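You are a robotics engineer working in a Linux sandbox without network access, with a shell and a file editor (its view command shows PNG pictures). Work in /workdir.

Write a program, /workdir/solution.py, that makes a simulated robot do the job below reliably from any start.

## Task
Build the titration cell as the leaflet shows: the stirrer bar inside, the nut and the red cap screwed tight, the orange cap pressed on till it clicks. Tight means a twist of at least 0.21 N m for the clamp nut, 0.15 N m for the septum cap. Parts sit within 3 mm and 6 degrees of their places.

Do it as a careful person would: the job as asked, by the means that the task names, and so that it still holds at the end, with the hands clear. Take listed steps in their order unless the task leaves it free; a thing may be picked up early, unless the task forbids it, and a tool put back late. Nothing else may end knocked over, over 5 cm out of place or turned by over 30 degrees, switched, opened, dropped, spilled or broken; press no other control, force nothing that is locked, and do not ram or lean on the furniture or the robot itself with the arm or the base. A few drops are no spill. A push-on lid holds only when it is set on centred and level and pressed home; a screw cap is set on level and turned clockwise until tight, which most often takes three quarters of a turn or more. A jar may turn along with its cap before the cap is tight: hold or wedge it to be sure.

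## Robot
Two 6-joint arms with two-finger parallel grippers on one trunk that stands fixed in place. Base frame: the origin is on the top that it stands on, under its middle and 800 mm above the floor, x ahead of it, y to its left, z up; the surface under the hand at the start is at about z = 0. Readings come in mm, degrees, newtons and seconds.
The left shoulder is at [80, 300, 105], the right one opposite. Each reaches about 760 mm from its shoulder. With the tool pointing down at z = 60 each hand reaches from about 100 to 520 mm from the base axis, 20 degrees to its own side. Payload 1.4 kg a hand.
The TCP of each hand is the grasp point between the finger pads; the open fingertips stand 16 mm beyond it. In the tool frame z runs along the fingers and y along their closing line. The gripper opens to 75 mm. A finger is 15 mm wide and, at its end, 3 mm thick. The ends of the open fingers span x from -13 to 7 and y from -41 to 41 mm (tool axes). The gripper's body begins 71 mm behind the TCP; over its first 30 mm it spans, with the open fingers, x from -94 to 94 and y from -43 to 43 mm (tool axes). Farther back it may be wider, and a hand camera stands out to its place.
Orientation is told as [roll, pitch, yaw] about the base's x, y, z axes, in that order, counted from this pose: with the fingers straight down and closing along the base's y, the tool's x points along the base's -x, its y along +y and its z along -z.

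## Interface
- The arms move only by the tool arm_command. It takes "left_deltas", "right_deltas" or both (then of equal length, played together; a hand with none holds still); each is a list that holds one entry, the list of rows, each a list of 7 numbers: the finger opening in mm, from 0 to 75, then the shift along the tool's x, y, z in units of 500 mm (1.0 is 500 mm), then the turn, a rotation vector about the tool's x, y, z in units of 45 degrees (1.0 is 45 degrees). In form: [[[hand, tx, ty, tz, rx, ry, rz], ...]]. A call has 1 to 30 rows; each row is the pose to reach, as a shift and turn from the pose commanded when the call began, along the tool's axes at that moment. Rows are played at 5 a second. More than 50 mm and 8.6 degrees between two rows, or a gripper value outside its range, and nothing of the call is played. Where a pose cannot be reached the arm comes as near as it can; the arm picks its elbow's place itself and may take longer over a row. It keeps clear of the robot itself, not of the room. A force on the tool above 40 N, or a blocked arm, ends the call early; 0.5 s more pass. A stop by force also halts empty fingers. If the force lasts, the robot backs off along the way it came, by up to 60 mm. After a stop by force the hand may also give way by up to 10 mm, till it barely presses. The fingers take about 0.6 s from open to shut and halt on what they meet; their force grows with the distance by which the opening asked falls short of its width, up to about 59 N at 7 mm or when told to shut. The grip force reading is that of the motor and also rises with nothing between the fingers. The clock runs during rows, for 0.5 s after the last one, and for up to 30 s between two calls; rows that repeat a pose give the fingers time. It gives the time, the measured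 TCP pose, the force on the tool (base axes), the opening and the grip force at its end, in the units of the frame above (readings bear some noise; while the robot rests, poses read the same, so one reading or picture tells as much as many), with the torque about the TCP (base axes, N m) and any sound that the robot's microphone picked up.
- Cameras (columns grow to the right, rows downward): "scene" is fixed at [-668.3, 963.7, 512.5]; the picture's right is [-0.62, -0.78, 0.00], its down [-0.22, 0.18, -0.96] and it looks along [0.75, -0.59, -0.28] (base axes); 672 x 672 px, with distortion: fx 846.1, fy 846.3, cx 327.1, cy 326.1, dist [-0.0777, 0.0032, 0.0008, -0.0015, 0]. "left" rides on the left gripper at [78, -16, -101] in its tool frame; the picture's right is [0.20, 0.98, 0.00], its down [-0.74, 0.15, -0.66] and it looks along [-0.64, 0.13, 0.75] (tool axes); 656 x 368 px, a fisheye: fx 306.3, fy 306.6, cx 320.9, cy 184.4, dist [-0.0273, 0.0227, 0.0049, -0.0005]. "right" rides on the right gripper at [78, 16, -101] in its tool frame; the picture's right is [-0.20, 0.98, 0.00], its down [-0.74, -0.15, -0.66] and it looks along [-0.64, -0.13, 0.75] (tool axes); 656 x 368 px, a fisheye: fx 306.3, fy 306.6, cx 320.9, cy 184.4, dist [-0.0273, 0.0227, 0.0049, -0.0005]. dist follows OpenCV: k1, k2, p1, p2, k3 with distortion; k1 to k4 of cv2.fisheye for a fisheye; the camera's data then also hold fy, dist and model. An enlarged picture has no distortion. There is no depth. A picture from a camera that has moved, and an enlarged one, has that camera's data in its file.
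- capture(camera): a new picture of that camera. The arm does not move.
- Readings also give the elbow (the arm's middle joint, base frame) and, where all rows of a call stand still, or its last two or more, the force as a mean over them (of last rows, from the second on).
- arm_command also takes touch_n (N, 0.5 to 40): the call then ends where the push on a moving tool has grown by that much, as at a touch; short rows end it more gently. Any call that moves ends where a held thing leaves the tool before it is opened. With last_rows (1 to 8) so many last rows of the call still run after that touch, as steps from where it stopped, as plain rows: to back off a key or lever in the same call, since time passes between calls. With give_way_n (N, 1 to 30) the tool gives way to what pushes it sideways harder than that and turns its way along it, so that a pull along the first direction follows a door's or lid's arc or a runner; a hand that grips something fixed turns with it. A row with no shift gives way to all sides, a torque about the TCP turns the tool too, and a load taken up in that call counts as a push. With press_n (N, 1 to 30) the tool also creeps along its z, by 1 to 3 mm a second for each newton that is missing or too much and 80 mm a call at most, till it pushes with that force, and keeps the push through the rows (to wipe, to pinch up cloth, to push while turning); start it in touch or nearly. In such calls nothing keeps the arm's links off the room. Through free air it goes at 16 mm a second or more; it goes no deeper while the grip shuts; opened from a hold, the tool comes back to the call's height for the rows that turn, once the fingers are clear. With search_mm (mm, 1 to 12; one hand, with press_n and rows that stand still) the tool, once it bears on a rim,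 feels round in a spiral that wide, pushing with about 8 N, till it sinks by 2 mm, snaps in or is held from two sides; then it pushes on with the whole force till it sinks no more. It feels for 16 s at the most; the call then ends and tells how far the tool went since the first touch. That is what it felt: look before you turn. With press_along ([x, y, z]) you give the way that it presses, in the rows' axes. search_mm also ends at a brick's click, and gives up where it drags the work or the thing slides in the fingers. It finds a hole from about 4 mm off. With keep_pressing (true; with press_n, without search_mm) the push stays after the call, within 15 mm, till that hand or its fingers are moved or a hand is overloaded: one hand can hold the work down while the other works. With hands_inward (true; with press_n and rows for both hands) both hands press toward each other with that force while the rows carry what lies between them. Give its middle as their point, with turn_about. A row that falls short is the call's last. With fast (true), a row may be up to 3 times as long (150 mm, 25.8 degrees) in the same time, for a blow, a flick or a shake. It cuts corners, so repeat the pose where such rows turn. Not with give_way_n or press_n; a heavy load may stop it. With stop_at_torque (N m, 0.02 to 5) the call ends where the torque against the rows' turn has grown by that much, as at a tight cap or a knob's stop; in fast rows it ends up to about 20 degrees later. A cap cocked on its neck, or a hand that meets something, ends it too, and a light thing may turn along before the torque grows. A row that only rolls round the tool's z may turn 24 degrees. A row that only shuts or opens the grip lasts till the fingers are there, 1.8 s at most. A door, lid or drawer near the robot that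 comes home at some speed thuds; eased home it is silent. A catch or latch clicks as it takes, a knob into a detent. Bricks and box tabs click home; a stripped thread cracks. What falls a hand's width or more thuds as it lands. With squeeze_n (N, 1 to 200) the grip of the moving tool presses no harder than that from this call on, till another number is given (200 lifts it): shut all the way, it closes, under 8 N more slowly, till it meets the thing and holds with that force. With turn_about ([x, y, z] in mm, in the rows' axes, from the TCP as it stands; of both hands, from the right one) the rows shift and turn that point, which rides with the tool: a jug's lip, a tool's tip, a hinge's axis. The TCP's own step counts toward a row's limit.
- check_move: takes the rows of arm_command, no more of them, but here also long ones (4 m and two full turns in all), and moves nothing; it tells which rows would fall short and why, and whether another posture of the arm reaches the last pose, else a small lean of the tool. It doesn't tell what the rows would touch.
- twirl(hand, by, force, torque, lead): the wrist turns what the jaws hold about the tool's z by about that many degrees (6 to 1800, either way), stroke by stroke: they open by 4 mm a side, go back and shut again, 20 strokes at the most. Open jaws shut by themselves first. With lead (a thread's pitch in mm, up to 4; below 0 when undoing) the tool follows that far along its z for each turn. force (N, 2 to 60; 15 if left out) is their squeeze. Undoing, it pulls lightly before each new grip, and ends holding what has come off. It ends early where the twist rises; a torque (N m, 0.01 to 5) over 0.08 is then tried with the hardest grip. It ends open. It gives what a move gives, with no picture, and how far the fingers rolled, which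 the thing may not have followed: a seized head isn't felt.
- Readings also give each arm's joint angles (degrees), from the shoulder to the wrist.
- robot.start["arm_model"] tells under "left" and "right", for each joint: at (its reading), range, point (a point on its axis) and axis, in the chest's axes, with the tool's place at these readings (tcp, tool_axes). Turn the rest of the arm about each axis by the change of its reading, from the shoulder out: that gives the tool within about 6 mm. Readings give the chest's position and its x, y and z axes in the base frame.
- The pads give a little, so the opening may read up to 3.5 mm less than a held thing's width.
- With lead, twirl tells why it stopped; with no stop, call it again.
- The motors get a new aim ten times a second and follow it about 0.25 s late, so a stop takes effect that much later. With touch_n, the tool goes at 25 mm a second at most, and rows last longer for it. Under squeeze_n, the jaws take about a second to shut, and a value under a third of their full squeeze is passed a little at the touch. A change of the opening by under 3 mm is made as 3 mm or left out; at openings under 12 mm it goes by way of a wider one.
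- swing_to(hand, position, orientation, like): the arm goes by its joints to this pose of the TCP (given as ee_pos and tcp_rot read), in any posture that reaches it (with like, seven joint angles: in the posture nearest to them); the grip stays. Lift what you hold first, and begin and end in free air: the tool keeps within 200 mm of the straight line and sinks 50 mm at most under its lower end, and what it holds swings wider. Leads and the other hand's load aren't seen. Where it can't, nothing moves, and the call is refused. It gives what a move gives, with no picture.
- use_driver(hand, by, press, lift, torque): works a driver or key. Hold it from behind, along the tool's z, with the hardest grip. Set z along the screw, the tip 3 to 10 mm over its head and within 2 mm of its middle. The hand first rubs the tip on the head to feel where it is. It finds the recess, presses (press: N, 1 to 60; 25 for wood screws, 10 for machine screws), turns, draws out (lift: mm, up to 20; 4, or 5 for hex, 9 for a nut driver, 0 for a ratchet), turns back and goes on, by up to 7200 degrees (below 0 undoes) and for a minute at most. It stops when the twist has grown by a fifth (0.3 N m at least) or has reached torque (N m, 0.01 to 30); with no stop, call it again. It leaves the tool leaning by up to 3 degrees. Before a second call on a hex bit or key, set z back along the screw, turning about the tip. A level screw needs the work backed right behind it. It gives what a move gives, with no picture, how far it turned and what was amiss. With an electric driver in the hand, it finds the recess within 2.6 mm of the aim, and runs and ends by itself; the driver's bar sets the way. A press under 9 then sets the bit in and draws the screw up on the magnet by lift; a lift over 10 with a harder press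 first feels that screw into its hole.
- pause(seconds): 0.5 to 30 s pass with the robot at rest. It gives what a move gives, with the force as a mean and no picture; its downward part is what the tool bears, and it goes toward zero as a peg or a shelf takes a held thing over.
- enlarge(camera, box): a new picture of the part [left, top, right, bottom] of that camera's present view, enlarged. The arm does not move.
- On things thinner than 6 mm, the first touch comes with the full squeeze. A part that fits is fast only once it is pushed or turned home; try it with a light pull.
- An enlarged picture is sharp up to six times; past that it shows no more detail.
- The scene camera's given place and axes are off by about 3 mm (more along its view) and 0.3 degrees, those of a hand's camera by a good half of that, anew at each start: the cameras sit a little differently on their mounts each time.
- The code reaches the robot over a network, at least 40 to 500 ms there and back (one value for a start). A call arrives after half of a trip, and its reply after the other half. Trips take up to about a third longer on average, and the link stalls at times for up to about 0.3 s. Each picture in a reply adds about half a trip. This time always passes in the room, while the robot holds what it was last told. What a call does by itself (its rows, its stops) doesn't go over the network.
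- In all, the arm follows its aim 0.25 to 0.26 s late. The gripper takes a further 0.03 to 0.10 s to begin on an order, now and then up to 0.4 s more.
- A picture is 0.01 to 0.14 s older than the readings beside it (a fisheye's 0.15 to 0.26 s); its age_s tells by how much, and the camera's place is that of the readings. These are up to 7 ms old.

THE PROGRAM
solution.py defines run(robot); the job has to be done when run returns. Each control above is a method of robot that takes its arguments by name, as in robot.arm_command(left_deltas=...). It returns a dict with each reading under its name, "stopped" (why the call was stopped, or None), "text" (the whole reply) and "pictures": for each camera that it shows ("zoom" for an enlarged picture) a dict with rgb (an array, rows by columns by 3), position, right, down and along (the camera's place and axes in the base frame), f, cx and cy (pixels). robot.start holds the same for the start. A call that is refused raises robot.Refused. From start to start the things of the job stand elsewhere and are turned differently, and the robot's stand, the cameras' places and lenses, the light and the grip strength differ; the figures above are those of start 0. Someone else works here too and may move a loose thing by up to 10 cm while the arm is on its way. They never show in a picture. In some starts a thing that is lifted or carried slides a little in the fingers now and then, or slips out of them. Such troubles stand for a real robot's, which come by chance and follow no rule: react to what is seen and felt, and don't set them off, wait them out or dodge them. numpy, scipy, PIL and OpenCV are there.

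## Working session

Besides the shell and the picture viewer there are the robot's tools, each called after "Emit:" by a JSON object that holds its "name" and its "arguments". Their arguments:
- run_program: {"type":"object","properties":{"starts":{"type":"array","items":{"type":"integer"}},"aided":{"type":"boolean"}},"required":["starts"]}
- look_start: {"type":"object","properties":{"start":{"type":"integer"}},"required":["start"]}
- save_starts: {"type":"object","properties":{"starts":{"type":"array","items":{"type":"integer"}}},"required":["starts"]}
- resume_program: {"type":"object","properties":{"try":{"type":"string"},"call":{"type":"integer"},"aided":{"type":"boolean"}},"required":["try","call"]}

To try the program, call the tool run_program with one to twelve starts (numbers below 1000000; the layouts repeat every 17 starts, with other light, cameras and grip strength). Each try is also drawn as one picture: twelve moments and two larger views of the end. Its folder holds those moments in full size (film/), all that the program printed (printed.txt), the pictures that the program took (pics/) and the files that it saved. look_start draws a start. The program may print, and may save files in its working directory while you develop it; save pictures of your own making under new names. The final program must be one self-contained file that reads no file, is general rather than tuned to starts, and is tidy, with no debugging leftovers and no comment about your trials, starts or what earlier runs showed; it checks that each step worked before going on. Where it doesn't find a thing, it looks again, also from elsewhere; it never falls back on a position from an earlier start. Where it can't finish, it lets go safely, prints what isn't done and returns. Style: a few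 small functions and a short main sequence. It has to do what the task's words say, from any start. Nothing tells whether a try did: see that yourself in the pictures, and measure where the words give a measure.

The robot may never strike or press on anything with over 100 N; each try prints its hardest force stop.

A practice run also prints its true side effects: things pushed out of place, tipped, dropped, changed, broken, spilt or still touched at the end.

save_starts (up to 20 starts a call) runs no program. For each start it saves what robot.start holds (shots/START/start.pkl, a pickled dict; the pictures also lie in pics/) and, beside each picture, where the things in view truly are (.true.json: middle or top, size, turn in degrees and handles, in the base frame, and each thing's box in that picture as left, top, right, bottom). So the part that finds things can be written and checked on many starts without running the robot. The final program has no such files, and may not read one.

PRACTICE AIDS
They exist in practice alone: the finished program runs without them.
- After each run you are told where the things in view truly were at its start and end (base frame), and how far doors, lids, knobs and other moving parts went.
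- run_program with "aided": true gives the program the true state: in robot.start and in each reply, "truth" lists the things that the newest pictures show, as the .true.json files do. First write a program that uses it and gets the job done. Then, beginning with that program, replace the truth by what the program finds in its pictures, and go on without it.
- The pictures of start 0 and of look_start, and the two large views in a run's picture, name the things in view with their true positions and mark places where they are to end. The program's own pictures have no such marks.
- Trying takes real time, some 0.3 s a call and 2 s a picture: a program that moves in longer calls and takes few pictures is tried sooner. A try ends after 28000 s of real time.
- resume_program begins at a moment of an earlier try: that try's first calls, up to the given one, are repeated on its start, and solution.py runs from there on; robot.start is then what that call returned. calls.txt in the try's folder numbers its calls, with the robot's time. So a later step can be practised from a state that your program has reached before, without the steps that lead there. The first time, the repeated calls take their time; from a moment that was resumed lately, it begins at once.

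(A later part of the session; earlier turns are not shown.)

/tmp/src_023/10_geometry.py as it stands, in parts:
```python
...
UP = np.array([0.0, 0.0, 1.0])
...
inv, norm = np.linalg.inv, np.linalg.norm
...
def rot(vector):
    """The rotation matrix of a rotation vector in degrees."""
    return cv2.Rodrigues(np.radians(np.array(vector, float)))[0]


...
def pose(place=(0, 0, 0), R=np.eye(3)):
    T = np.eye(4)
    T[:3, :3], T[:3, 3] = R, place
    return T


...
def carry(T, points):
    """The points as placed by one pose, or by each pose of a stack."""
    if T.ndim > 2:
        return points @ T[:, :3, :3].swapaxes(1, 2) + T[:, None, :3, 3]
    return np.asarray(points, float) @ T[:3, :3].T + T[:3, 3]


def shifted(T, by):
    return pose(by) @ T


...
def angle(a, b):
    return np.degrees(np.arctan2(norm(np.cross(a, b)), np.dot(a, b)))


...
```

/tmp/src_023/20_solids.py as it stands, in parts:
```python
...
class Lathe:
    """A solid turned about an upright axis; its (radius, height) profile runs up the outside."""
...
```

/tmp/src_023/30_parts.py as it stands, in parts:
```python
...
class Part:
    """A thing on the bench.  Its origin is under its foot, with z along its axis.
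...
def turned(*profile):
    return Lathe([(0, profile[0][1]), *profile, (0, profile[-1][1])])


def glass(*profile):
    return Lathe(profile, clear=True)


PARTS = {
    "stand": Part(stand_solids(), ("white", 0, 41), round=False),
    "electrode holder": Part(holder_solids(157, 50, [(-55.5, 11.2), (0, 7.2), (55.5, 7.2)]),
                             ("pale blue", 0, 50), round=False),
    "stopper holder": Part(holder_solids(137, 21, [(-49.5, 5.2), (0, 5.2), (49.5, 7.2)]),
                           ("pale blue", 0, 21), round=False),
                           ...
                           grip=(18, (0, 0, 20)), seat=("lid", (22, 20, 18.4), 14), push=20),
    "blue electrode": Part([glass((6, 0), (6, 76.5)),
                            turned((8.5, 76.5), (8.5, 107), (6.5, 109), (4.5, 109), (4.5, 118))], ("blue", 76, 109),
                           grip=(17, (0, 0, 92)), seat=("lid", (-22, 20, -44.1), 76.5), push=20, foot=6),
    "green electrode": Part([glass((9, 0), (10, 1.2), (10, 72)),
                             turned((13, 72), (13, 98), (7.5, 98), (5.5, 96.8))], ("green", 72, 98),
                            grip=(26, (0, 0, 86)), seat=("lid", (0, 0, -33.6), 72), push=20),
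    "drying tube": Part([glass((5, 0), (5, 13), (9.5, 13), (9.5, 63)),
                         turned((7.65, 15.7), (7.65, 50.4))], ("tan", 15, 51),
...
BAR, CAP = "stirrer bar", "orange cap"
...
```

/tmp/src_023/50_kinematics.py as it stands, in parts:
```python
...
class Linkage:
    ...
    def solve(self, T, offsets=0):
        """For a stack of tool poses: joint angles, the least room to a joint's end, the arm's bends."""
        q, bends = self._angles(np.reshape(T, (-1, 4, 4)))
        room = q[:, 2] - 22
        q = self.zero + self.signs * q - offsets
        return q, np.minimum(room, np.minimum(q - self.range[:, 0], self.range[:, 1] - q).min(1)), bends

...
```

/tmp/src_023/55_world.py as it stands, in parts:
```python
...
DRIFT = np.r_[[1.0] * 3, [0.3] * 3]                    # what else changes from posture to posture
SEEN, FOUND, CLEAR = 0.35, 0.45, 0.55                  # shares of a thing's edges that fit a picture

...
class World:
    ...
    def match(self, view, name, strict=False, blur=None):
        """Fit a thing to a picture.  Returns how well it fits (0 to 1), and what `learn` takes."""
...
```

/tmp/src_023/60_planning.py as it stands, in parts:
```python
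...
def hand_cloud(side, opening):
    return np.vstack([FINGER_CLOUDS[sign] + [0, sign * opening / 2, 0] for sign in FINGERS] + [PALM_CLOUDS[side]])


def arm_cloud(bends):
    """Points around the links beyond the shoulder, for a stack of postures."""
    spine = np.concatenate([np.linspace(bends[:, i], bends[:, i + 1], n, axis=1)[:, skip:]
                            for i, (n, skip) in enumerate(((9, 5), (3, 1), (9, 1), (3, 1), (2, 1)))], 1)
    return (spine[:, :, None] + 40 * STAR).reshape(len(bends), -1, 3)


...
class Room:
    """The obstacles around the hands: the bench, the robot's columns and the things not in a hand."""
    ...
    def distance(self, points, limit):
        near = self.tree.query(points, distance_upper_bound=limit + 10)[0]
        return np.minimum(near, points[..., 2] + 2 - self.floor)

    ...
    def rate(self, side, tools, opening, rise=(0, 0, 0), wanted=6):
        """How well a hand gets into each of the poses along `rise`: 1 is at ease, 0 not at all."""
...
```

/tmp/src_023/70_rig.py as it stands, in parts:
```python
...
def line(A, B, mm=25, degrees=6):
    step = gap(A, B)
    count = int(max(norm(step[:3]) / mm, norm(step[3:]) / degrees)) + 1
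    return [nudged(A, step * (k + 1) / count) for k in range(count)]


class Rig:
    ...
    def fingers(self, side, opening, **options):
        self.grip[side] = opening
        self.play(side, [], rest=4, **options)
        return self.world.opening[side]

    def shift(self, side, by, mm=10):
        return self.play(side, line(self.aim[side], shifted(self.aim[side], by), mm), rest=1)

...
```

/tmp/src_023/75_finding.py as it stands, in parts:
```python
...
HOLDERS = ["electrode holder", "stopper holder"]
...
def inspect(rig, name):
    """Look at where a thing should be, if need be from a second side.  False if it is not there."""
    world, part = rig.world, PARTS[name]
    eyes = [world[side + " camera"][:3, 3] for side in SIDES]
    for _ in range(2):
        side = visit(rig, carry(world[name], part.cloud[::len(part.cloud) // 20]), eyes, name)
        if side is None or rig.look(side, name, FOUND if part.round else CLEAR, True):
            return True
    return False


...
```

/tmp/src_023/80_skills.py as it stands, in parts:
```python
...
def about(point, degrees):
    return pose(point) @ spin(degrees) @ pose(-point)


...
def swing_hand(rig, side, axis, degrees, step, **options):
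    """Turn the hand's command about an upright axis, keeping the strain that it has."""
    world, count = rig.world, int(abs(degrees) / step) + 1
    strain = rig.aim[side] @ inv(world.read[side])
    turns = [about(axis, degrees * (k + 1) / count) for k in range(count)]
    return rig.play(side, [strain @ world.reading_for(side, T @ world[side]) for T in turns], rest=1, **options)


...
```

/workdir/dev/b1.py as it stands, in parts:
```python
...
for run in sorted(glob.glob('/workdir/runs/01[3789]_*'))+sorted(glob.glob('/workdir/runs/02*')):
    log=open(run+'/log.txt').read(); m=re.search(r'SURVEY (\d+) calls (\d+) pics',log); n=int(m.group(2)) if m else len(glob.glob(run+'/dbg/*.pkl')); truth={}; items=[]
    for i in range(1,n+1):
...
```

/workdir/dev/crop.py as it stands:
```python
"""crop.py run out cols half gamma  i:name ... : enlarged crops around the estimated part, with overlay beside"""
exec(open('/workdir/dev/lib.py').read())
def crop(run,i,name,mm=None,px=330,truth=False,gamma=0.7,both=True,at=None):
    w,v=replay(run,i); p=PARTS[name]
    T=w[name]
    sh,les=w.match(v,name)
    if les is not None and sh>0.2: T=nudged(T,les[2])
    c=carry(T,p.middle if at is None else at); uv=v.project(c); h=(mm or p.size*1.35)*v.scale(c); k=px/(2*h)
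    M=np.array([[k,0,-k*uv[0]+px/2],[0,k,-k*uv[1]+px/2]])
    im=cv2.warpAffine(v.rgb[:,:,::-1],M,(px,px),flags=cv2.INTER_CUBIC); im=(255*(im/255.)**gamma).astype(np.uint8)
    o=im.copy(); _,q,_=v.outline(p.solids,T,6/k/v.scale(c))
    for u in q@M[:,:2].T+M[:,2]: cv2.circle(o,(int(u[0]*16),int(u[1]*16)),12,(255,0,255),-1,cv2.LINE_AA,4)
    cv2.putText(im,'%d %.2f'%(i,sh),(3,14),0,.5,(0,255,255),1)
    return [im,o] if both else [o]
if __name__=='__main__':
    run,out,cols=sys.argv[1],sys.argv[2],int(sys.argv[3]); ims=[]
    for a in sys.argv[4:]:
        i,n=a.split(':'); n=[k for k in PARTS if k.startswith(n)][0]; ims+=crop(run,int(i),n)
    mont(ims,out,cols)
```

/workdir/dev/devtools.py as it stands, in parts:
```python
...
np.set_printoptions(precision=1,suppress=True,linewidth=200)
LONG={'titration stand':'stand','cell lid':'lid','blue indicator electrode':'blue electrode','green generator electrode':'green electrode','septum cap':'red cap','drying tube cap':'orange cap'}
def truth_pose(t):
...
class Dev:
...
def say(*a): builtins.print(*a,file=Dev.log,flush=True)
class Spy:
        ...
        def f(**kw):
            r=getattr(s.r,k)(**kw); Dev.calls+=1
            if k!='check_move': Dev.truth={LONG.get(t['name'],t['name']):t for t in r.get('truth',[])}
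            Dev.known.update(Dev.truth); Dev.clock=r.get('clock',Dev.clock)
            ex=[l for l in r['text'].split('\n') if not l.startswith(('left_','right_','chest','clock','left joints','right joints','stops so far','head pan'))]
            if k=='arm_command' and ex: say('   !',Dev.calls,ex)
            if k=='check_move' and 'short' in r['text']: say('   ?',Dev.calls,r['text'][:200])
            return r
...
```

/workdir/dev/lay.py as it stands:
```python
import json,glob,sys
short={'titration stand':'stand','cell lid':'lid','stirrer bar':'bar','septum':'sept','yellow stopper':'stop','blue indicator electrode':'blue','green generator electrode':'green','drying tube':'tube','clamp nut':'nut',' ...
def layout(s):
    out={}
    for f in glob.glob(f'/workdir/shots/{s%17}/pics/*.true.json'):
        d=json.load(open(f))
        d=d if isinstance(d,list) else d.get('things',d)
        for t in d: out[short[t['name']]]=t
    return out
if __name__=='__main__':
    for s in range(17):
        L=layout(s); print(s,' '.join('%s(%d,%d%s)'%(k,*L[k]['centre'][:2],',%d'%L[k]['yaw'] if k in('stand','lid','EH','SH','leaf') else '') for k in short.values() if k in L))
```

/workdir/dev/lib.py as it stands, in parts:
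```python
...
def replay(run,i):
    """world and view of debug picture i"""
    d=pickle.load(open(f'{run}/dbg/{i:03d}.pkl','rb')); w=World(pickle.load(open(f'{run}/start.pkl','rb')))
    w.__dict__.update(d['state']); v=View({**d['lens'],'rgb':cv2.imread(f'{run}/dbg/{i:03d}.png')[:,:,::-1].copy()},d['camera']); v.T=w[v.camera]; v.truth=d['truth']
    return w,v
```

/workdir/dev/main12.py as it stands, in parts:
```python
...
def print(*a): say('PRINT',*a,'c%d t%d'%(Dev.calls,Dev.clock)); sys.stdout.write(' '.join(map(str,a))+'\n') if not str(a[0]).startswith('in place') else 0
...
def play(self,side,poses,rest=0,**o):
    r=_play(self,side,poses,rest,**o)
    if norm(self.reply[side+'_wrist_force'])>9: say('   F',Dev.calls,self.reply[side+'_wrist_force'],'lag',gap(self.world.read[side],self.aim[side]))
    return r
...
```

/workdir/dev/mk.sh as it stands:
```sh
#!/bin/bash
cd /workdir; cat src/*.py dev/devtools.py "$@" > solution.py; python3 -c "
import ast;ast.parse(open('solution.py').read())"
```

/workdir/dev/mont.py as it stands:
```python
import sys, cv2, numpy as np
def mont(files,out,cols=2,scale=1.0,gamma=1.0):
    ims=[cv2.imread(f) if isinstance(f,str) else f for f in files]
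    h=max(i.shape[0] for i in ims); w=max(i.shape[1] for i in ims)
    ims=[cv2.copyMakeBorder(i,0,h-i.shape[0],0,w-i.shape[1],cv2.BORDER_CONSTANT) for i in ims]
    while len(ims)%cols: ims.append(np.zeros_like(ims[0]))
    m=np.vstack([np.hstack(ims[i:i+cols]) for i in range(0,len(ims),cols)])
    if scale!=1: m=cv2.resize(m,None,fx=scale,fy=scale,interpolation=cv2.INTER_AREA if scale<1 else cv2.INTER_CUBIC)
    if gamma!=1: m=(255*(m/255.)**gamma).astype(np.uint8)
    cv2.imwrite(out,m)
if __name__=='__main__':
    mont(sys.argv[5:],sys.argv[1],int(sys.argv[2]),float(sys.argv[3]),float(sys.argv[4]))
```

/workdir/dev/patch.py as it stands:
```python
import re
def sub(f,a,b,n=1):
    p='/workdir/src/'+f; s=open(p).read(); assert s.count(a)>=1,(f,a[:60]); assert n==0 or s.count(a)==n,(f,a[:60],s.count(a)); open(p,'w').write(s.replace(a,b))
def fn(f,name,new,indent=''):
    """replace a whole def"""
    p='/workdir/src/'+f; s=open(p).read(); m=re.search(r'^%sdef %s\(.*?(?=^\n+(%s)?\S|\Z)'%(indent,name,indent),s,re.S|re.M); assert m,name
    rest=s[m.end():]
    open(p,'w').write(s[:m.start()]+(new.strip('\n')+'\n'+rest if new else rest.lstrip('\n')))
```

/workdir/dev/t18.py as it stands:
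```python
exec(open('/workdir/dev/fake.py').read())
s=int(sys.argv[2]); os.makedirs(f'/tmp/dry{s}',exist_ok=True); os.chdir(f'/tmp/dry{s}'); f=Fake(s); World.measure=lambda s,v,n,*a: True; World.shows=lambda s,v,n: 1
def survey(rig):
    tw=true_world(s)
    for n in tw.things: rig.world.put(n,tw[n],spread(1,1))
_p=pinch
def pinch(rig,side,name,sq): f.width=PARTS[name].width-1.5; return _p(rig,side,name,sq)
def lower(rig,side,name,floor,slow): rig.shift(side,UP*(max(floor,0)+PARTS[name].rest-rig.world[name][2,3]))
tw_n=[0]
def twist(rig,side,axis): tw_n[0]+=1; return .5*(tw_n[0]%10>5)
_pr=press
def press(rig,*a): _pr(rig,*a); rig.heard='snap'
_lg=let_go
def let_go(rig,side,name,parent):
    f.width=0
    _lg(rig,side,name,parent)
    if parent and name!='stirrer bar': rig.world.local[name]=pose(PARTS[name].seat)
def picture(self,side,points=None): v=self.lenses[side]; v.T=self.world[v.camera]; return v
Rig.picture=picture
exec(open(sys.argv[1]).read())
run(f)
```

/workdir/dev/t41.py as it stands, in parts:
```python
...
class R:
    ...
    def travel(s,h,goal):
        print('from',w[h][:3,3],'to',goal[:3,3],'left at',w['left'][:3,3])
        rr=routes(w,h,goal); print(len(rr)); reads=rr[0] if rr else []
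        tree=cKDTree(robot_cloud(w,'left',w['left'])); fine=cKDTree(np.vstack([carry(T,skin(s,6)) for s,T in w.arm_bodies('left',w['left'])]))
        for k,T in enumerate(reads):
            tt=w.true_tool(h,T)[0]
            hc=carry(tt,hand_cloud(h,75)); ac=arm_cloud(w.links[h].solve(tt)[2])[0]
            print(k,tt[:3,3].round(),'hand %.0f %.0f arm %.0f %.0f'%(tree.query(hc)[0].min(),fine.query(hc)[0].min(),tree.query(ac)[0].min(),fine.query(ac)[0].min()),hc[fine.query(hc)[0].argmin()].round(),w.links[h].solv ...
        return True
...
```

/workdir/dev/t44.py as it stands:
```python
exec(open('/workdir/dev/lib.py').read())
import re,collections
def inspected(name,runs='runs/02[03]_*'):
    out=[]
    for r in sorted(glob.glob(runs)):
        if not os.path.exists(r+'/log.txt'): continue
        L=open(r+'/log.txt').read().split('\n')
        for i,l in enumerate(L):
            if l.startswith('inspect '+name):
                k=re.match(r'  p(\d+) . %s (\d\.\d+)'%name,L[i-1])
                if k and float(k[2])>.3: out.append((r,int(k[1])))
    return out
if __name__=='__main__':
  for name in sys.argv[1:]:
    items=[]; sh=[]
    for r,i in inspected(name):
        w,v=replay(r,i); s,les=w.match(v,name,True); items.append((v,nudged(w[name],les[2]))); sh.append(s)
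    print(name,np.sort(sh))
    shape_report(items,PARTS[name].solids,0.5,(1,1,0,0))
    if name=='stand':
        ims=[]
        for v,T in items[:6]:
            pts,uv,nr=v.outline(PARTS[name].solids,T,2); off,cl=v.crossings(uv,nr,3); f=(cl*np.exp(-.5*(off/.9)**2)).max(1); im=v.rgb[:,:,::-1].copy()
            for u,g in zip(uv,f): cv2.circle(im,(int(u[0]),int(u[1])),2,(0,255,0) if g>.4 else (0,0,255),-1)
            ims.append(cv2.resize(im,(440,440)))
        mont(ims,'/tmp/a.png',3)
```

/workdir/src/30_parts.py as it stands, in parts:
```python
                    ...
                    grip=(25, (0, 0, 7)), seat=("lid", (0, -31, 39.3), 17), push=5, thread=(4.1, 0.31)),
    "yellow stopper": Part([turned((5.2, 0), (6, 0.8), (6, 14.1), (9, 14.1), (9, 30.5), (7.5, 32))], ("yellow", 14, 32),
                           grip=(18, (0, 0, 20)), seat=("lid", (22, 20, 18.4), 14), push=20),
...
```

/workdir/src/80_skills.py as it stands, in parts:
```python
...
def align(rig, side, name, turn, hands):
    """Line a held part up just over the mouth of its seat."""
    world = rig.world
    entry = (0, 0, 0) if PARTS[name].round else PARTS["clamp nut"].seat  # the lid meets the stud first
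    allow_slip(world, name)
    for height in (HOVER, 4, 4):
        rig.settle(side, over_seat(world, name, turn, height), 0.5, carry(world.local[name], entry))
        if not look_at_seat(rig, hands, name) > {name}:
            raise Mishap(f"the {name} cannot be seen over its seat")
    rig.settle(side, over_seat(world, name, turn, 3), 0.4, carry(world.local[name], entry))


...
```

View /tmp/a.png

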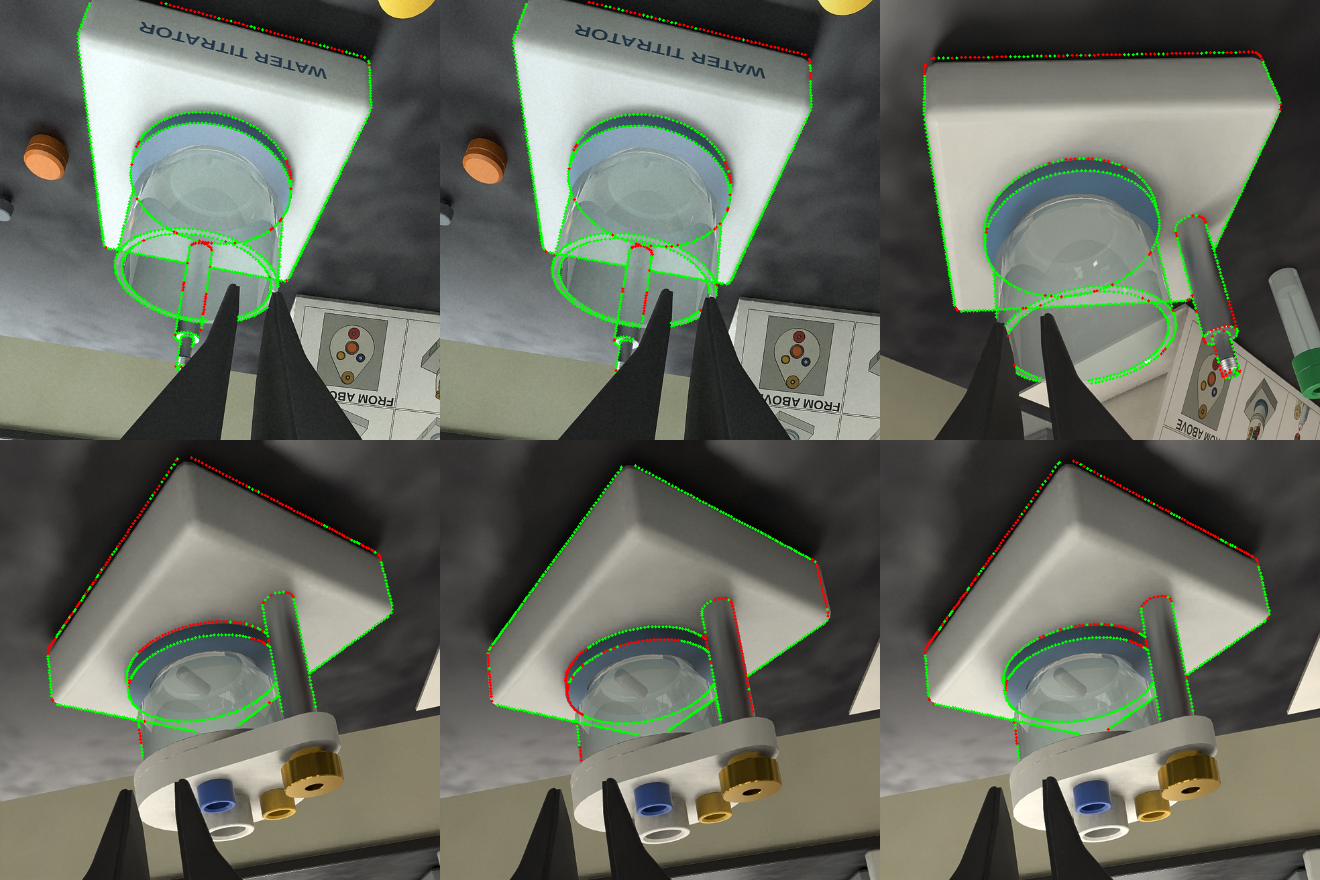

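```bash
cd /workdir && python3 - <<'EOF'
exec(open('/workdir/dev/patch.py').read())
F='30_parts.py'
sub(F,"""Part([glass((9, 0), (10, 1.2), (10, 72)),
                             turned((13, 72), (13, 98), (7.5, 98), (5.5, 96.8))]""","""Part([turned((9.1, 0), (10.1, 1.2), (10.1, 72)),
                             turned((13, 72), (12.9, 97.9), (7.7, 98), (6.1, 96.7))]""")
sub(F,"Part([glass((6, 0), (6, 76.5)),","Part([turned((6, 0), (6, 76.5)),")
sub(F,'''def glass(*profile):
    return Lathe(profile, clear=True)


''','')
sub(F,"glass((5, 0), (5, 13), (9.5, 13), (9.5, 63)),","Lathe([(5, 0), (5, 13), (9.5, 13), (9.5, 63)], clear=True),")
sub('75_finding.py',"FOUND if part.round else CLEAR, True)","CLEAR if name in HOLDERS else FOUND, True)")
sub('55_world.py',"SEEN, FOUND, CLEAR = 0.35, 0.45, 0.55  ","SEEN, FOUND, CLEAR = 0.35, 0.42, 0.55  ")
EOF
python3 dev/t44.py 'green electrode' | grep -v ' w '; grep -h 'green electrode 0' runs/023_start{153,158}/log.txt | awk '{print $1":"$5}' | tr '\n' ' '
```

```text
green electrode [0.71 0.72 0.73 0.76 0.76 0.77 0.77 0.78 0.78 0.79 0.8  0.82 0.83]
0 c   9.1   0.0 n  271 found 0.98 dr,dz,dx,dy [0.32 0.39 0.   0.  ]
0 c  10.1   1.2 n  616 found 0.97 dr,dz,dx,dy [-0.05 -0.07  0.    0.  ]
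1 c   6.1  96.7 n  581 found 0.95 dr,dz,dx,dy [ 0.05 -0.13  0.    0.  ]
1 c   7.7  98.0 n  863 found 0.97 dr,dz,dx,dy [0.07 0.01 0.   0.  ]
1 c  12.9  97.9 n 1410 found 0.93 dr,dz,dx,dy [-0.13  0.06  0.    0.  ]
1 c  13.0  72.0 n  771 found 0.97 dr,dz,dx,dy [0.01 0.01 0.   0.  ]
p86:0.51 p86:0.51 p242:0.57 p243:0.71 p244:0.63 p250:0.60 p252:0.57 p253:0.68 p254:0.66 p255:0.66 p257:0.69 p258:0.66 p259:0.74 p260:0.66 p261:0.74 p262:0.67 p263:0.72 p264:0.67 p265:0.70 p266:0.71 p267:0.69 p268:0.70 p269:0.76 p270:0.52 p277:0.54 p279:0.57 p281:0.56 p283:0.74 p285:0.74 p287:0.74 p289:0.71 p296:0.72 p298:0.71 p300:0.70 p302:0.73 p303:0.66 p304:0.74 p305:0.70 p306:0.71 p307:0.70 p308:0.69 p97:0.40 p97:0.36 p98:0.37 p98:0.35 p118:0.38 p118:0.38 p119:0.32 p119:0.32 p122:0.37 p122:0.46 p268:0.62 p269:0.62 p270:0.65 p271:0.67 p273:0.59 p274:0.65 p275:0.62 p276:0.63 p277:0.64 p278:0.65 p279:0.62 p280:0.68 p281:0.63 p282:0.67 p283:0.64 p284:0.68 p285:0.69 p286:0.55 p291:0.69 p292:0.56 p293:0.63 p294:0.58 p295:0.65 p296:0.57 p297:0.61 p299:0.63 p301:0.64 p309:0.65 p311:0.65 p313:0.67 p315:0.67 p317:0.66 p319:0.60 
```

```bash
cd /workdir && cat > dev/main13.py <<'EOF'
DROPS={(373,-35):[BAR,'septum','yellow stopper','green electrode'],(194,-93):['clamp nut','red cap','blue electrode',CAP],(327,-81):['lid','yellow stopper','drying tube'],(291,29):['blue electrode','drying tube']}
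_take=take; _tighten=tighten
def key(rig):
    c=[t['centre'] for t in rig.robot.start['truth'] if t['name']=='titration stand']
    return min(DROPS,key=lambda k: norm(np.subtract(k,(c or [Dev.known['stand']['centre']])[0][:2])))
def take(rig,name):
    side=_take(rig,name); todo=DROPS[key(rig)]
    if name in todo:
        todo.remove(name); w=rig.world; T=rig.aim[side]; k=-1 if angle(T[:3,2],-UP)>20 else 1
        goal=max((T@pose(R=rot([0,a,0])) for a in (-24,24)),key=lambda G: w.links[side].solve(G)[1][0])
        rig.play(side,line(T,goal,10,4),rest=2); say('DEVDROP',name,w[name][:3,3],w[name][:3,2])
        rig.fingers(side,PARTS[name].width+10); rig.shift(side,UP*25); rig.fingers(side,0)
    return side
def tighten(rig,side,name):
    r=_tighten(rig,side,name)
    if r and key(rig)==(291,29):
        axis=rig.world[name][:3,3]
        for k in range(40):
            swing_hand(rig,side,axis,-1.0,1); t=twist(rig,side,axis)
            if k%2==0: rig.picture(side); say('OVER',name,k,'%.2f'%t,Dev.truth.get(name,{}).get('yaw'),Dev.truth.get('stand',{}).get('yaw'),rig.heard)
            if t>1.0 or 'crack' in rig.heard: break
    return r
EOF
cat dev/main12.py dev/main13.py > /tmp/m.py; python3 - <<'EOF'
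s=open('/workdir/dev/fake.py').read()
EOF
timeout 500 python3 dev/t18.py /tmp/m.py 16 2>&1 | grep -v Warn | tail -5; grep -cE 'PRINT in place' /tmp/dry16/log.txt; grep -E 'DEVDROP' /tmp/dry16/log.txt; dev/mk.sh dev/main12.py dev/main13.py
```

```text
  return _methods._mean(a, axis=axis, dtype=dtype,
  ret = ret.dtype.type(ret / rcount)
10
DEVDROP blue electrode [ 509.14 -175.03  101.56] [-0.38 -0.14  0.91]
DEVDROP drying tube [ 480.09 -240.93   97.24] [-0.4  -0.07  0.91]
```

Emit:
{"name": "run_program", "arguments": {"starts": [163,164,166,169], "aided": true}}

```text
start 163: the program ran to its end; ended at 4115 s after 2686 calls; force stops 0; side effects: none; picture: runs/024_start163/film.png
truly, at the start (base frame, mm): titration stand middle [373.0, -35.0, 67.0], turned -29.0 degrees; cell lid middle [241.0, 205.0, 24.0], turned -33.0 degrees; stirrer bar middle [102.0, 103.0, 15.0], turned -40.0 degrees; septum middle [149.0, -310.0, 8.0], turned -60.0 degrees; yellow stopper middle [193.0, -70.0, 16.0], turned 118.0 degrees; blue indicator electrode middle [318.0, -258.0, 65.0], turned -104.0 degrees; green generator electrode middle [142.0, 71.0, 49.0], turned 34.0 degrees; drying tube middle [304.0, -312.0, 69.0], turned -104.0 degrees; clamp nut middle [232.0, 34.0, 9.0], turned 162.0 degrees; septum cap middle [276.0, 374.0, 11.0], turned 14.0 degrees; drying tube cap middle [234.0, 90.0, 8.0], turned -132.0 degrees; electrode holder middle [318.0, -258.0, 25.0], turned -104.0 degrees; leaflet middle [533.0, 329.0, 133.0], turned -90.0 degrees; stopper holder middle [210.0, -240.0, 11.0], turned -90.0 degrees
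truly, at the end (base frame, mm): titration stand middle [373.0, -35.0, 67.0], turned -29.0 degrees; cell lid middle [376.0, -30.0, 129.0], turned -29.0 degrees; stirrer bar middle [375.0, -38.0, 50.0], turned 130.0 degrees; septum middle [134.0, -257.0, 7.0], turned -130.0 degrees; yellow stopper middle [193.0, -70.0, 16.0], turned 118.0 degrees; blue indicator electrode middle [318.0, -258.0, 65.0], turned -104.0 degrees; green generator electrode middle [142.0, 71.0, 49.0], turned 34.0 degrees; drying tube middle [304.0, -312.0, 69.0], turned -104.0 degrees; clamp nut middle [400.0, 14.0, 135.0], turned 157.0 degrees; septum cap middle [276.0, 374.0, 11.0], turned 14.0 degrees; drying tube cap middle [234.0, 90.0, 8.0], turned -132.0 degrees; electrode holder middle [318.0, -258.0, 25.0], turned -104.0 degrees; stopper holder middle [210.0, -240.0, 11.0], turned -90.0 degrees; leaflet middle [533.0, 329.0, 133.0], turned -90.0 degrees
the stirrer bar slipped out of the fingers
the septum slipped out of the fingers
no hand gets at the septum
no hand gets at the septum
no hand gets at the septum
no hand gets at the septum
no hand gets at the septum
the septum could not be put in place; not done: septum, red cap, yellow stopper, blue electrode, green electrode, drying tube, orange cap

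start 164: the program ran to its end; ended at 959 s after 494 calls; force stops 0; side effects: none; picture: runs/024_start164/film.png
truly, at the start (base frame, mm): titration stand middle [194.0, -93.0, 67.0], turned -78.0 degrees; cell lid middle [135.0, 100.0, 24.0], turned 6.0 degrees; stirrer bar middle [357.0, -451.0, 15.0], turned 150.0 degrees; septum middle [299.0, -494.0, 8.0], turned 65.0 degrees; yellow stopper middle [352.0, -90.0, 16.0], turned 129.0 degrees; blue indicator electrode middle [406.0, -329.0, 65.0], turned -84.0 degrees; green generator electrode middle [333.0, 9.0, 49.0], turned -91.0 degrees; drying tube middle [412.0, -384.0, 69.0], turned -84.0 degrees; clamp nut middle [284.0, 76.0, 9.0], turned -75.0 degrees; septum cap middle [398.0, -144.0, 11.0], turned -2.0 degrees; drying tube cap middle [345.0, -171.0, 8.0], turned 96.0 degrees; leaflet middle [508.0, 224.0, 133.0], turned -88.0 degrees; stopper holder middle [210.0, -340.0, 11.0], turned -90.0 degrees; electrode holder middle [406.0, -329.0, 25.0], turned -84.0 degrees
truly, at the end (base frame, mm): titration stand middle [194.0, -93.0, 67.0], turned -78.0 degrees; cell lid middle [200.0, -91.0, 129.0], turned -78.0 degrees; stirrer bar middle [176.0, -98.0, 50.0], turned -32.0 degrees; septum middle [299.0, -494.0, 8.0], turned 65.0 degrees; yellow stopper middle [352.0, -90.0, 16.0], turned 129.0 degrees; blue indicator electrode middle [406.0, -329.0, 65.0], turned -84.0 degrees; green generator electrode middle [333.0, 9.0, 49.0], turned -91.0 degrees; drying tube middle [412.0, -384.0, 69.0], turned -84.0 degrees; clamp nut middle [248.0, -77.0, 140.0], turned 48.0 degrees; septum cap middle [398.0, -144.0, 11.0], turned -2.0 degrees; drying tube cap middle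 [345.0, -171.0, 8.0], turned 96.0 degrees; stopper holder middle [210.0, -340.0, 11.0], turned -90.0 degrees; electrode holder middle [406.0, -329.0, 25.0], turned -84.0 degrees; leaflet middle [508.0, 224.0, 133.0], turned -88.0 degrees
the lid is not where it was
the clamp nut slipped out of the fingers
no room to turn the clamp nut; not done: clamp nut, septum, red cap, yellow stopper, blue electrode, green electrode, drying tube, orange cap

start 166: the program ran to its end; ended at 2419 s after 1417 calls; force stops 0; side effects: none; picture: runs/024_start166/film.png
truly, at the start (base frame, mm): titration stand middle [327.0, -81.0, 67.0], turned -19.0 degrees; cell lid middle [152.0, 135.0, 24.0], turned 50.0 degrees; stirrer bar middle [296.0, -345.0, 15.0], turned -105.0 degrees; septum middle [299.0, -290.0, 8.0], turned 36.0 degrees; yellow stopper middle [517.0, -480.0, 16.0], turned 116.0 degrees; blue indicator electrode middle [468.0, -358.0, 65.0], turned -67.0 degrees; green generator electrode middle [123.0, -171.0, 49.0], turned -58.0 degrees; drying tube middle [490.0, -409.0, 69.0], turned -67.0 degrees; clamp nut middle [392.0, 67.0, 9.0], turned 37.0 degrees; septum cap middle [289.0, 51.0, 11.0], turned -93.0 degrees; drying tube cap middle [355.0, -285.0, 8.0], turned -78.0 degrees; stopper holder middle [260.0, -390.0, 11.0], turned -90.0 degrees; leaflet middle [569.0, 121.0, 133.0], turned -90.0 degrees; electrode holder middle [468.0, -358.0, 25.0], turned -67.0 degrees
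truly, at the end (base frame, mm): titration stand middle [327.0, -81.0, 67.0], turned -19.0 degrees; cell lid middle [329.0, -76.0, 129.0], turned -19.0 degrees; stirrer bar middle [321.0, -97.0, 50.0], turned -47.0 degrees; yellow stopper middle [352.0, -79.0, 140.0], turned -176.0 degrees; blue indicator electrode middle [310.0, -65.0, 121.0], turned -15.0 degrees; green generator electrode middle [325.0, -91.0, 121.0], turned -23.0 degrees; drying tube middle [325.0, -91.0, 189.0], turned 100.0 degrees; clamp nut middle [345.0, -28.0, 135.0], turned -27.0 degrees; septum cap middle [314.0, -120.0, 155.0], turned -115.0 degrees; drying tube cap middle [325.0, -91.0, 219.0], turned -67.0 degrees; stopper holder middle [260.0, -390.0, 11.0], turned -90.0 degrees; electrode holder middle [468.0, -358.0, 25.0], turned -67.0 degrees
the lid slipped out of the fingers
the yellow stopper slipped out of the fingers
the drying tube slipped out of the fingers

start 169: the program ran to its end; ended at 2308 s after 1255 calls; force stops 0; side effects: none; picture: runs/024_start169/film.png
truly, at the start (base frame, mm): titration stand middle [291.0, 29.0, 67.0], turned -83.0 degrees; cell lid middle [138.0, 447.0, 24.0], turned 47.0 degrees; stirrer bar middle [412.0, -124.0, 15.0], turned -92.0 degrees; septum middle [442.0, -31.0, 8.0], turned -141.0 degrees; yellow stopper middle [414.0, -362.0, 16.0], turned 128.0 degrees; blue indicator electrode middle [468.0, -190.0, 65.0], turned -101.0 degrees; drying tube middle [457.0, -245.0, 69.0], turned -101.0 degrees; clamp nut middle [318.0, 158.0, 9.0], turned -3.0 degrees; septum cap middle [340.0, 387.0, 11.0], turned -144.0 degrees; drying tube cap middle [285.0, 345.0, 8.0], turned -146.0 degrees; electrode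 holder middle [468.0, -190.0, 25.0], turned -101.0 degrees; leaflet middle [583.0, 323.0, 133.0], turned -90.0 degrees; stopper holder middle [260.0, -190.0, 11.0], turned -90.0 degrees
truly, at the end (base frame, mm): titration stand middle [291.0, 29.0, 67.0], turned -83.0 degrees; cell lid middle [297.0, 30.0, 129.0], turned -83.0 degrees; stirrer bar middle [274.0, 20.0, 50.0], turned -36.0 degrees; yellow stopper middle [303.0, 9.0, 140.0], turned -134.0 degrees; blue indicator electrode middle [670.0, -172.0, 7.0], turned 78.0 degrees; green generator electrode middle [121.0, -184.0, 49.0], turned -155.0 degrees; drying tube middle [457.0, -245.0, 69.0], turned -101.0 degrees; clamp nut middle [347.0, 36.0, 134.0], turned 22.0 degrees; septum cap middle [250.0, 25.0, 155.0], turned 122.0 degrees; drying tube cap middle [285.0, 345.0, 8.0], turned -146.0 degrees; stopper holder middle [260.0, -190.0, 11.0], turned -90.0 degrees; leaflet middle [583.0, 323.0, 133.0], turned -90.0 degrees
the blue electrode slipped out of the fingers
the blue electrode is not where it was
the blue electrode is lost; not done: blue electrode, green electrode, drying tube, orange cap
```

```bash
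cd /workdir; for s in 163 164 166 169; do echo "== $s"; grep -E 'SURVEY|PRINT|   !|refound|inspect.*False|DEVDROP|^range' runs/024_start$s/log.txt | grep -v 'in place' | grep -v 'torque grew' | sed -E "s/'size': [^]]*\], //; s/'name': '[a-z ]*', //; s/, 'foot_top.*\}//" | cut -c1-150 | head -24; done; grep OVER runs/024_start169/log.txt | awk '{printf "%s %s:%s/%s/%s %s; ", $3,$4,$5,$6,$7,$8}'
```

```text
== 163
SURVEY 212 calls 91 pics 467s common [ 2.  3. -0.] sta:2 ele:7 sto:6 lea:8 sti:4 lid:6 cla:1 BAD:septum[ 7. -6.  0.]/0 BAD:red cap[-11.   2.  -0.]/0 y
DEVDROP stirrer bar [ 88.2 114.1  40.8] [ 0.3 -0.3  0.9]
PRINT the stirrer bar slipped out of the fingers c321 t611
refound stirrer bar [125.4  81.8   4.4] [-1.   0.2  0. ] {'centre': [112.0, 84.0, 4.0], 'yaw': 77.0, 'tilt': 90 c345
range [95, 35]
DEVDROP septum [ 166.  -324.3   49.3] [-0.1  0.4  0.9]
PRINT the septum slipped out of the fingers c780 t1668
   ! 783 ['right hand out of reach, approached as far as the arm can: row 8 (row 8: joint 4 at its end (1 is at the shoulder); short by 5.0 mm and 0.0
refound septum [ 147.6 -264.1    7.4] [-0.8  0.6  0. ] {'centre': [134.0, -257.0, 7.0], 'yaw': -130.0, 'tilt': 90 c815
PRINT no hand gets at the septum c1161 t2153
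   ! 1166 ['right hand out of reach, approached as far as the arm can: row 7 (row 7: joint 4 at its end (1 is at the shoulder); short by 7.0 mm and 0.
refound septum [ 147.5 -265.     7.5] [-0.8  0.6  0. ] {'centre': [134.0, -257.0, 7.0], 'yaw': -130.0, 'tilt': 90 c1201
PRINT no hand gets at the septum c1547 t2657
   ! 1552 ['right hand out of reach, approached as far as the arm can: row 7 (row 7: joint 4 at its end (1 is at the shoulder); short by 6.0 mm and 0.
refound septum [ 147.5 -264.8    7.6] [-0.8  0.6  0. ] {'centre': [134.0, -257.0, 7.0], 'yaw': -130.0, 'tilt': 90 c1585
PRINT no hand gets at the septum c1931 t3143
   ! 1936 ['right hand out of reach, approached as far as the arm can: row 8 (row 8: joint 4 at its end (1 is at the shoulder); short by 6.0 mm and 0.
refound septum [ 147.8 -263.9    7.5] [-0.8  0.6  0. ] {'centre': [134.0, -257.0, 7.0], 'yaw': -130.0, 'tilt': 90 c1959
PRINT no hand gets at the septum c2305 t3610
   ! 2310 ['right hand out of reach, approached as far as the arm can: row 7 (row 7: joint 4 at its end (1 is at the shoulder); short by 8.0 mm and 0.
refound septum [ 148.  -263.5    7.5] [-0.8  0.6  0. ] {'centre': [134.0, -257.0, 7.0], 'yaw': -130.0, 'tilt': 90 c2333
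PRINT no hand gets at the septum c2679 t4091
   ! 2684 ['right hand out of reach, approached as far as the arm can: row 7 (row 7: joint 4 at its end (1 is at the shoulder); short by 8.0 mm and 0.
== 164
SURVEY 211 calls 93 pics 405s common [-4. -3. -0.] sta:3 ele:1 sto:3 lea:5 sti:2 lid:5 cla:3 sep:4 red:1 yel:1 blu:1 gre:3 dry:1 ora:1
PRINT the lid is not where it was c270 t506
refound lid [170.1  38.4   0. ] [0. 0. 1.] {'centre': [170.0, 53.0, 24.0], 'yaw': 5.0, 'tilt': 0 c301
DEVDROP clamp nut [290.8  79.9  34.6] [-0.3 -0.2  0.9]
PRINT the clamp nut slipped out of the fingers c406 t771
refound clamp nut [325.3 102.3  13.7] [-0.9 -0.5  0. ] {'centre': [315.0, 95.0, 14.0], 'yaw': -61.0, 'tilt': 90 c432
range [0, 0]
PRINT no room to turn the clamp nut; not done: clamp nut, septum, red cap, yellow stopper, blue electrode, green electrode, drying tube, orange cap c4
== 166
SURVEY 212 calls 97 pics 354s common [-17.  -1.  -0.] sta:2 ele:2 sto:2 lea:1 sti:0 lid:3 cla:1 sep:1 red:3 yel:4 blu:1 gre:2 dry:1 ora:0
DEVDROP lid [172.  115.7  28.8] [-0.4  0.2  0.9]
PRINT the lid slipped out of the fingers c292 t474
   ! 295 ['right hand out of reach, approached as far as the arm can: row 6 (row 6: joint 4 at its end (1 is at the shoulder); short by 7.0 mm and 0.0
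refound lid [176.8 115.7   0. ] [0. 0. 1.] {'centre': [180.0, 125.0, 24.0], 'yaw': 49.0, 'tilt': 0 c318
range [20, 120]
range [90, 80]
DEVDROP yellow stopper [ 512.4 -487.5   27.8] [-0.4  0.1  0.9]
PRINT the yellow stopper slipped out of the fingers c942 t1632
refound yellow stopper [ 488.9 -480.3    9.1] [-1.   0.2  0. ] {'centre': [493.0, -473.0, 9.0], 'yaw': 79.0, 'tilt': 90 c963
DEVDROP drying tube [ 494.4 -428.    86.9] [-0.3  0.2  0.9]
PRINT the drying tube slipped out of the fingers c1248 t2143
refound drying tube [ 264.9 -449.8   10.1] [ 0.7 -0.7 -0. ] {'centre': [308.0, -467.0, 9.0], 'yaw': 47.0, 'tilt': 90 c1269
   ! 1408 ['heard: snap']
== 169
SURVEY 185 calls 70 pics 340s common [14.  5. -0.] sta:2 BAD:electrode holder[ 2. -0. -0.]/179 sto:4 lea:8 sti:1 BAD:lid[-9. -2.  0.]/1 cla:4 sep:1 re
range [120, 25]
range [65, 65]
DEVDROP blue electrode [ 523.1 -173.1  104.3] [-0.4 -0.1  0.9]
PRINT the blue electrode slipped out of the fingers c1013 t1682
refound blue electrode [ 735.9 -195.     4.9] [-1.   0.3  0.1] {'centre': [664.0, -184.0, 8.0], 'yaw': -107.0, 'tilt': 87 c1046
PRINT the blue electrode is not where it was c1066 t1801
refound blue electrode NOT {'centre': [670.0, -172.0, 7.0], 'yaw': 78.0, 'tilt': 87 c1250
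PRINT the blue electrode is lost; not done: blue electrode, green electrode, drying tube, orange cap c1250 t2297
   ! 1253 ['right hand out of reach, approached as far as the arm can: row 6 (row 6: joint 4 at its end (1 is at the shoulder); short by 6.0 mm and 0.
nut 0:0.43/34.0/-83.0 ; nut 2:0.43/33.0/-83.0 ; nut 4:0.47/31.0/-83.0 ; nut 6:0.51/30.0/-83.0 ; nut 8:0.51/29.0/-83.0 ; nut 10:0.56/28.0/-83.0 ; nut 12:0.53/27.0/-83.0 ; nut 14:0.56/26.0/-83.0 ; nut 16:0.53/25.0/-83.0 ; nut 18:0.52/25.0/-83.0 ; nut 20:0.42/24.0/-83.0 ; nut 22:0.44/24.0/-83.0 ; nut 24:0.37/22.0/-83.0 ; nut 26:0.35/22.0/-83.0 ; nut 28:0.35/22.0/-83.0 ; nut 30:0.27/22.0/-83.0 ; nut 32:0.31/22.0/-83.0 ; nut 34:0.13/22.0/-83.0 ; nut 36:0.11/22.0/-83.0 ; nut 38:0.08/22.0/-83.0 ; cap 0:0.32/145.0/-83.0 ; cap 2:0.39/144.0/-83.0 ; cap 4:0.45/144.0/-83.0 ; cap 6:0.49/142.0/-83.0 ; cap 8:0.57/141.0/-83.0 ; cap 10:0.62/140.0/-83.0 ; cap 12:0.60/139.0/-83.0 ; cap 14:0.58/137.0/-83.0 ; cap 16:0.69/136.0/-83.0 ; cap 18:0.65/134.0/-83.0 ; cap 20:0.65/133.0/-83.0 ; cap 22:0.70/131.0/-83.0 ; cap 24:0.68/130.0/-83.0 ; cap 26:0.78/128.0/-83.0 ; cap 28:0.71/127.0/-83.0 ; cap 30:0.67/126.0/-83.0 ; cap 32:0.69/125.0/-83.0 ; cap 34:0.63/124.0/-83.0 ; cap 36:0.66/123.0/-83.0 ; cap 38:0.66/123.0/-83.0 ; 
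```

```bash
cd /workdir && grep -n -B12 '^range' runs/024_start164/log.txt | cut -c1-170 | grep -vE ' (lid|stand) 0'; grep -E '^plan|^held' runs/024_start164/log.txt | tail -5; cat > dev/t45.py <<'EOF'
exec(open('/workdir/dev/lib.py').read())
run='runs/024_start164'; i=max(int(f[-7:-4]) for f in glob.glob(run+'/dbg/*.pkl')); w,v=replay(run,i); name='clamp nut'; side=w.parent[name]
room,axis=Room(w,[name]),w[name][:3,3]; print(side,w[side][:3,3],w[side][:3,2])
for a in range(-60,61,10):
    T=about(axis,a)@w[side]; q,rm,_=w.links[side].solve(T,w.flaws[side][:6]); cl=hand_cloud(side,40); al=np.clip((-8-cl[:,2])/8,0,7)
    out=[]
    for dz in (0,-7.4):
        P=carry(shifted(T,UP*dz),cl); d=room.distance(P,20)-al; j=d.argmin(); out+=['%.1f'%d[j],cl[j].round()]
    print(a,'room %.0f'%rm[0],*out,'arm %.0f'%(room.distance(arm_cloud(w.links[side].solve(T)[2]),60).min()-15),room.rate(side,T[None],40,-UP*7.4))
EOF
python3 dev/t45.py
```

```text
210-  p150 l clamp nut 0.48 [ 0.3 -0.3  0.  -0.  -0.1 -0. ] chi 0 est-true [-2.2  0.3 -5.2] 180
211-  p150 l clamp nut 0.53 [-1.1  0.9  0.1 -1.1 -1.9  0.1] chi 1 est-true [-2.2  0.3 -5.2] 180
212-  align c479 off seat [-0.2  0.6 10.9] tilt 0.2 lag [ 0.2 -0.5 -0.1 -0.2 -0.2 -0.1] F [0.3, -0.5, -1.7] [-0.01, -0.03, -0.01] q4 4 g 26.6
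213-  lower c482 off seat [-0.4  1.8  3.5] tilt 0.3 lag [ 0.5 -1.6 -3.1  0.2  0.  -0.2] F [-1.1, 0.4, -1.1] [0.01, -0.01, -0.01] q4 2 g 26.6
216-  p151 r clamp nut 0.62 [-0.1  0.4 -0.2  0.1  0.1  0. ] chi 0 est-true [-2.7  0.5 -5.4] 180
218-  p152 l clamp nut 0.51 [ 0.4 -0.4 -0.1 -0.2  0.  -0. ] chi 0 est-true [-2.8  0.3 -5.2] 180
219-  p152 l clamp nut 0.55 [ 1.2 -1.4  0.1 -0.9  0.   0. ] chi 0 est-true [-2.8  0.3 -5.2] 180
220-  push_home True c484 off seat [-0.6  1.7  3.6] tilt 0.3 lag [ 0.5 -1.6 -3.1  0.2  0.  -0.2] F [-1.1, 0.4, -1.1] [0.01, -0.01, -0.01] q4 2 g 26.6
221:range [0, 0]
held [-20.2  -5.3  51.5] [-0.3  0.  -1. ] 15.4
plan right lean 16 stop None air 12
held [ 1.9 -0.  19.4] [-0.3 -0.  -1. ] 26.9
plan left lean 60 stop None air 12
held [11.4  0.  16. ] [-0.9 -0.  -0.5] 26.6
left [241.78 -71.48 146.87] [ 0.42 -0.75 -0.5 ]
-60 room 30 7.5 [  7. -23.  16.] 0.5 [  7. -23.  16.] arm 212 [0.]
-50 room 36 7.5 [  7. -22.  16.] 0.6 [  7. -23.  16.] arm 215 [0.]
-40 room 45 7.5 [  7. -23.  16.] 0.4 [  7. -23.  16.] arm 215 [0.]
-30 room 55 7.6 [  7. -23.  16.] 0.7 [  7. -23.  16.] arm 215 [0.]
-20 room 51 7.6 [  7. -22.  16.] 0.6 [  7. -22.  16.] arm 215 [0.]
-10 room 49 7.6 [  7. -22.  16.] 0.7 [  7. -22.  16.] arm 215 [0.]
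0 room 49 7.6 [  7. -22.  16.] 0.8 [  7. -22.  16.] arm 215 [0.]
10 room 50 7.6 [  7. -22.  16.] 0.6 [  7. -22.  16.] arm 215 [0.]
20 room 53 7.7 [  7. -22.  16.] 0.3 [  7. -23.  16.] arm 215 [0.]
30 room 51 7.7 [  7. -22.  16.] 0.4 [  7. -22.  16.] arm 215 [0.]
40 room 42 7.7 [  7. -23.  16.] 0.4 [  7. -23.  16.] arm 215 [0.]
50 room 35 7.8 [  7. -23.  16.] 0.4 [  7. -23.  16.] arm 214 [0.]
60 room 30 7.9 [  7. -22.  16.] 1.0 [  7. -22.  16.] arm 207 [0.]
```

```bash
cd /workdir && cat > dev/t46.py <<'EOF'
exec(open('/workdir/dev/crop.py').read().split("if __name__")[0])
import re
def after(run,name,n=4):
    L=open(run+'/log.txt').read().split('\n'); i=[k for k,l in enumerate(L) if l.startswith('refound '+name)][-1 if '161' in run else 0]; out=[]
    for l in L[i-3:]:
        m=re.match(r'  p(\d+) . %s '%name,l)
        if m and int(m[1]) not in out: out.append(int(m[1]))
    return out[:n]
if __name__=='__main__':
    ims=[]
    for run,name in (('runs/023_start161','red cap'),('runs/024_start164','clamp nut')):
        ids=after(run,name,9); print(ids)
        for i in ids[:2]+ids[4:6]: ims+=crop(run,i,name,mm=22,px=200)
    run='runs/024_start163'
    for i in after(run,'septum',2): ims+=crop(run,i,'septum',mm=16,px=200)
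    mont(ims,'/tmp/a.png',8)
EOF
python3 dev/t46.py
```

```text
[218, 220, 221, 222, 223, 224, 225, 226, 227]
[140, 141, 142, 143, 144, 145, 146, 147, 148]
```

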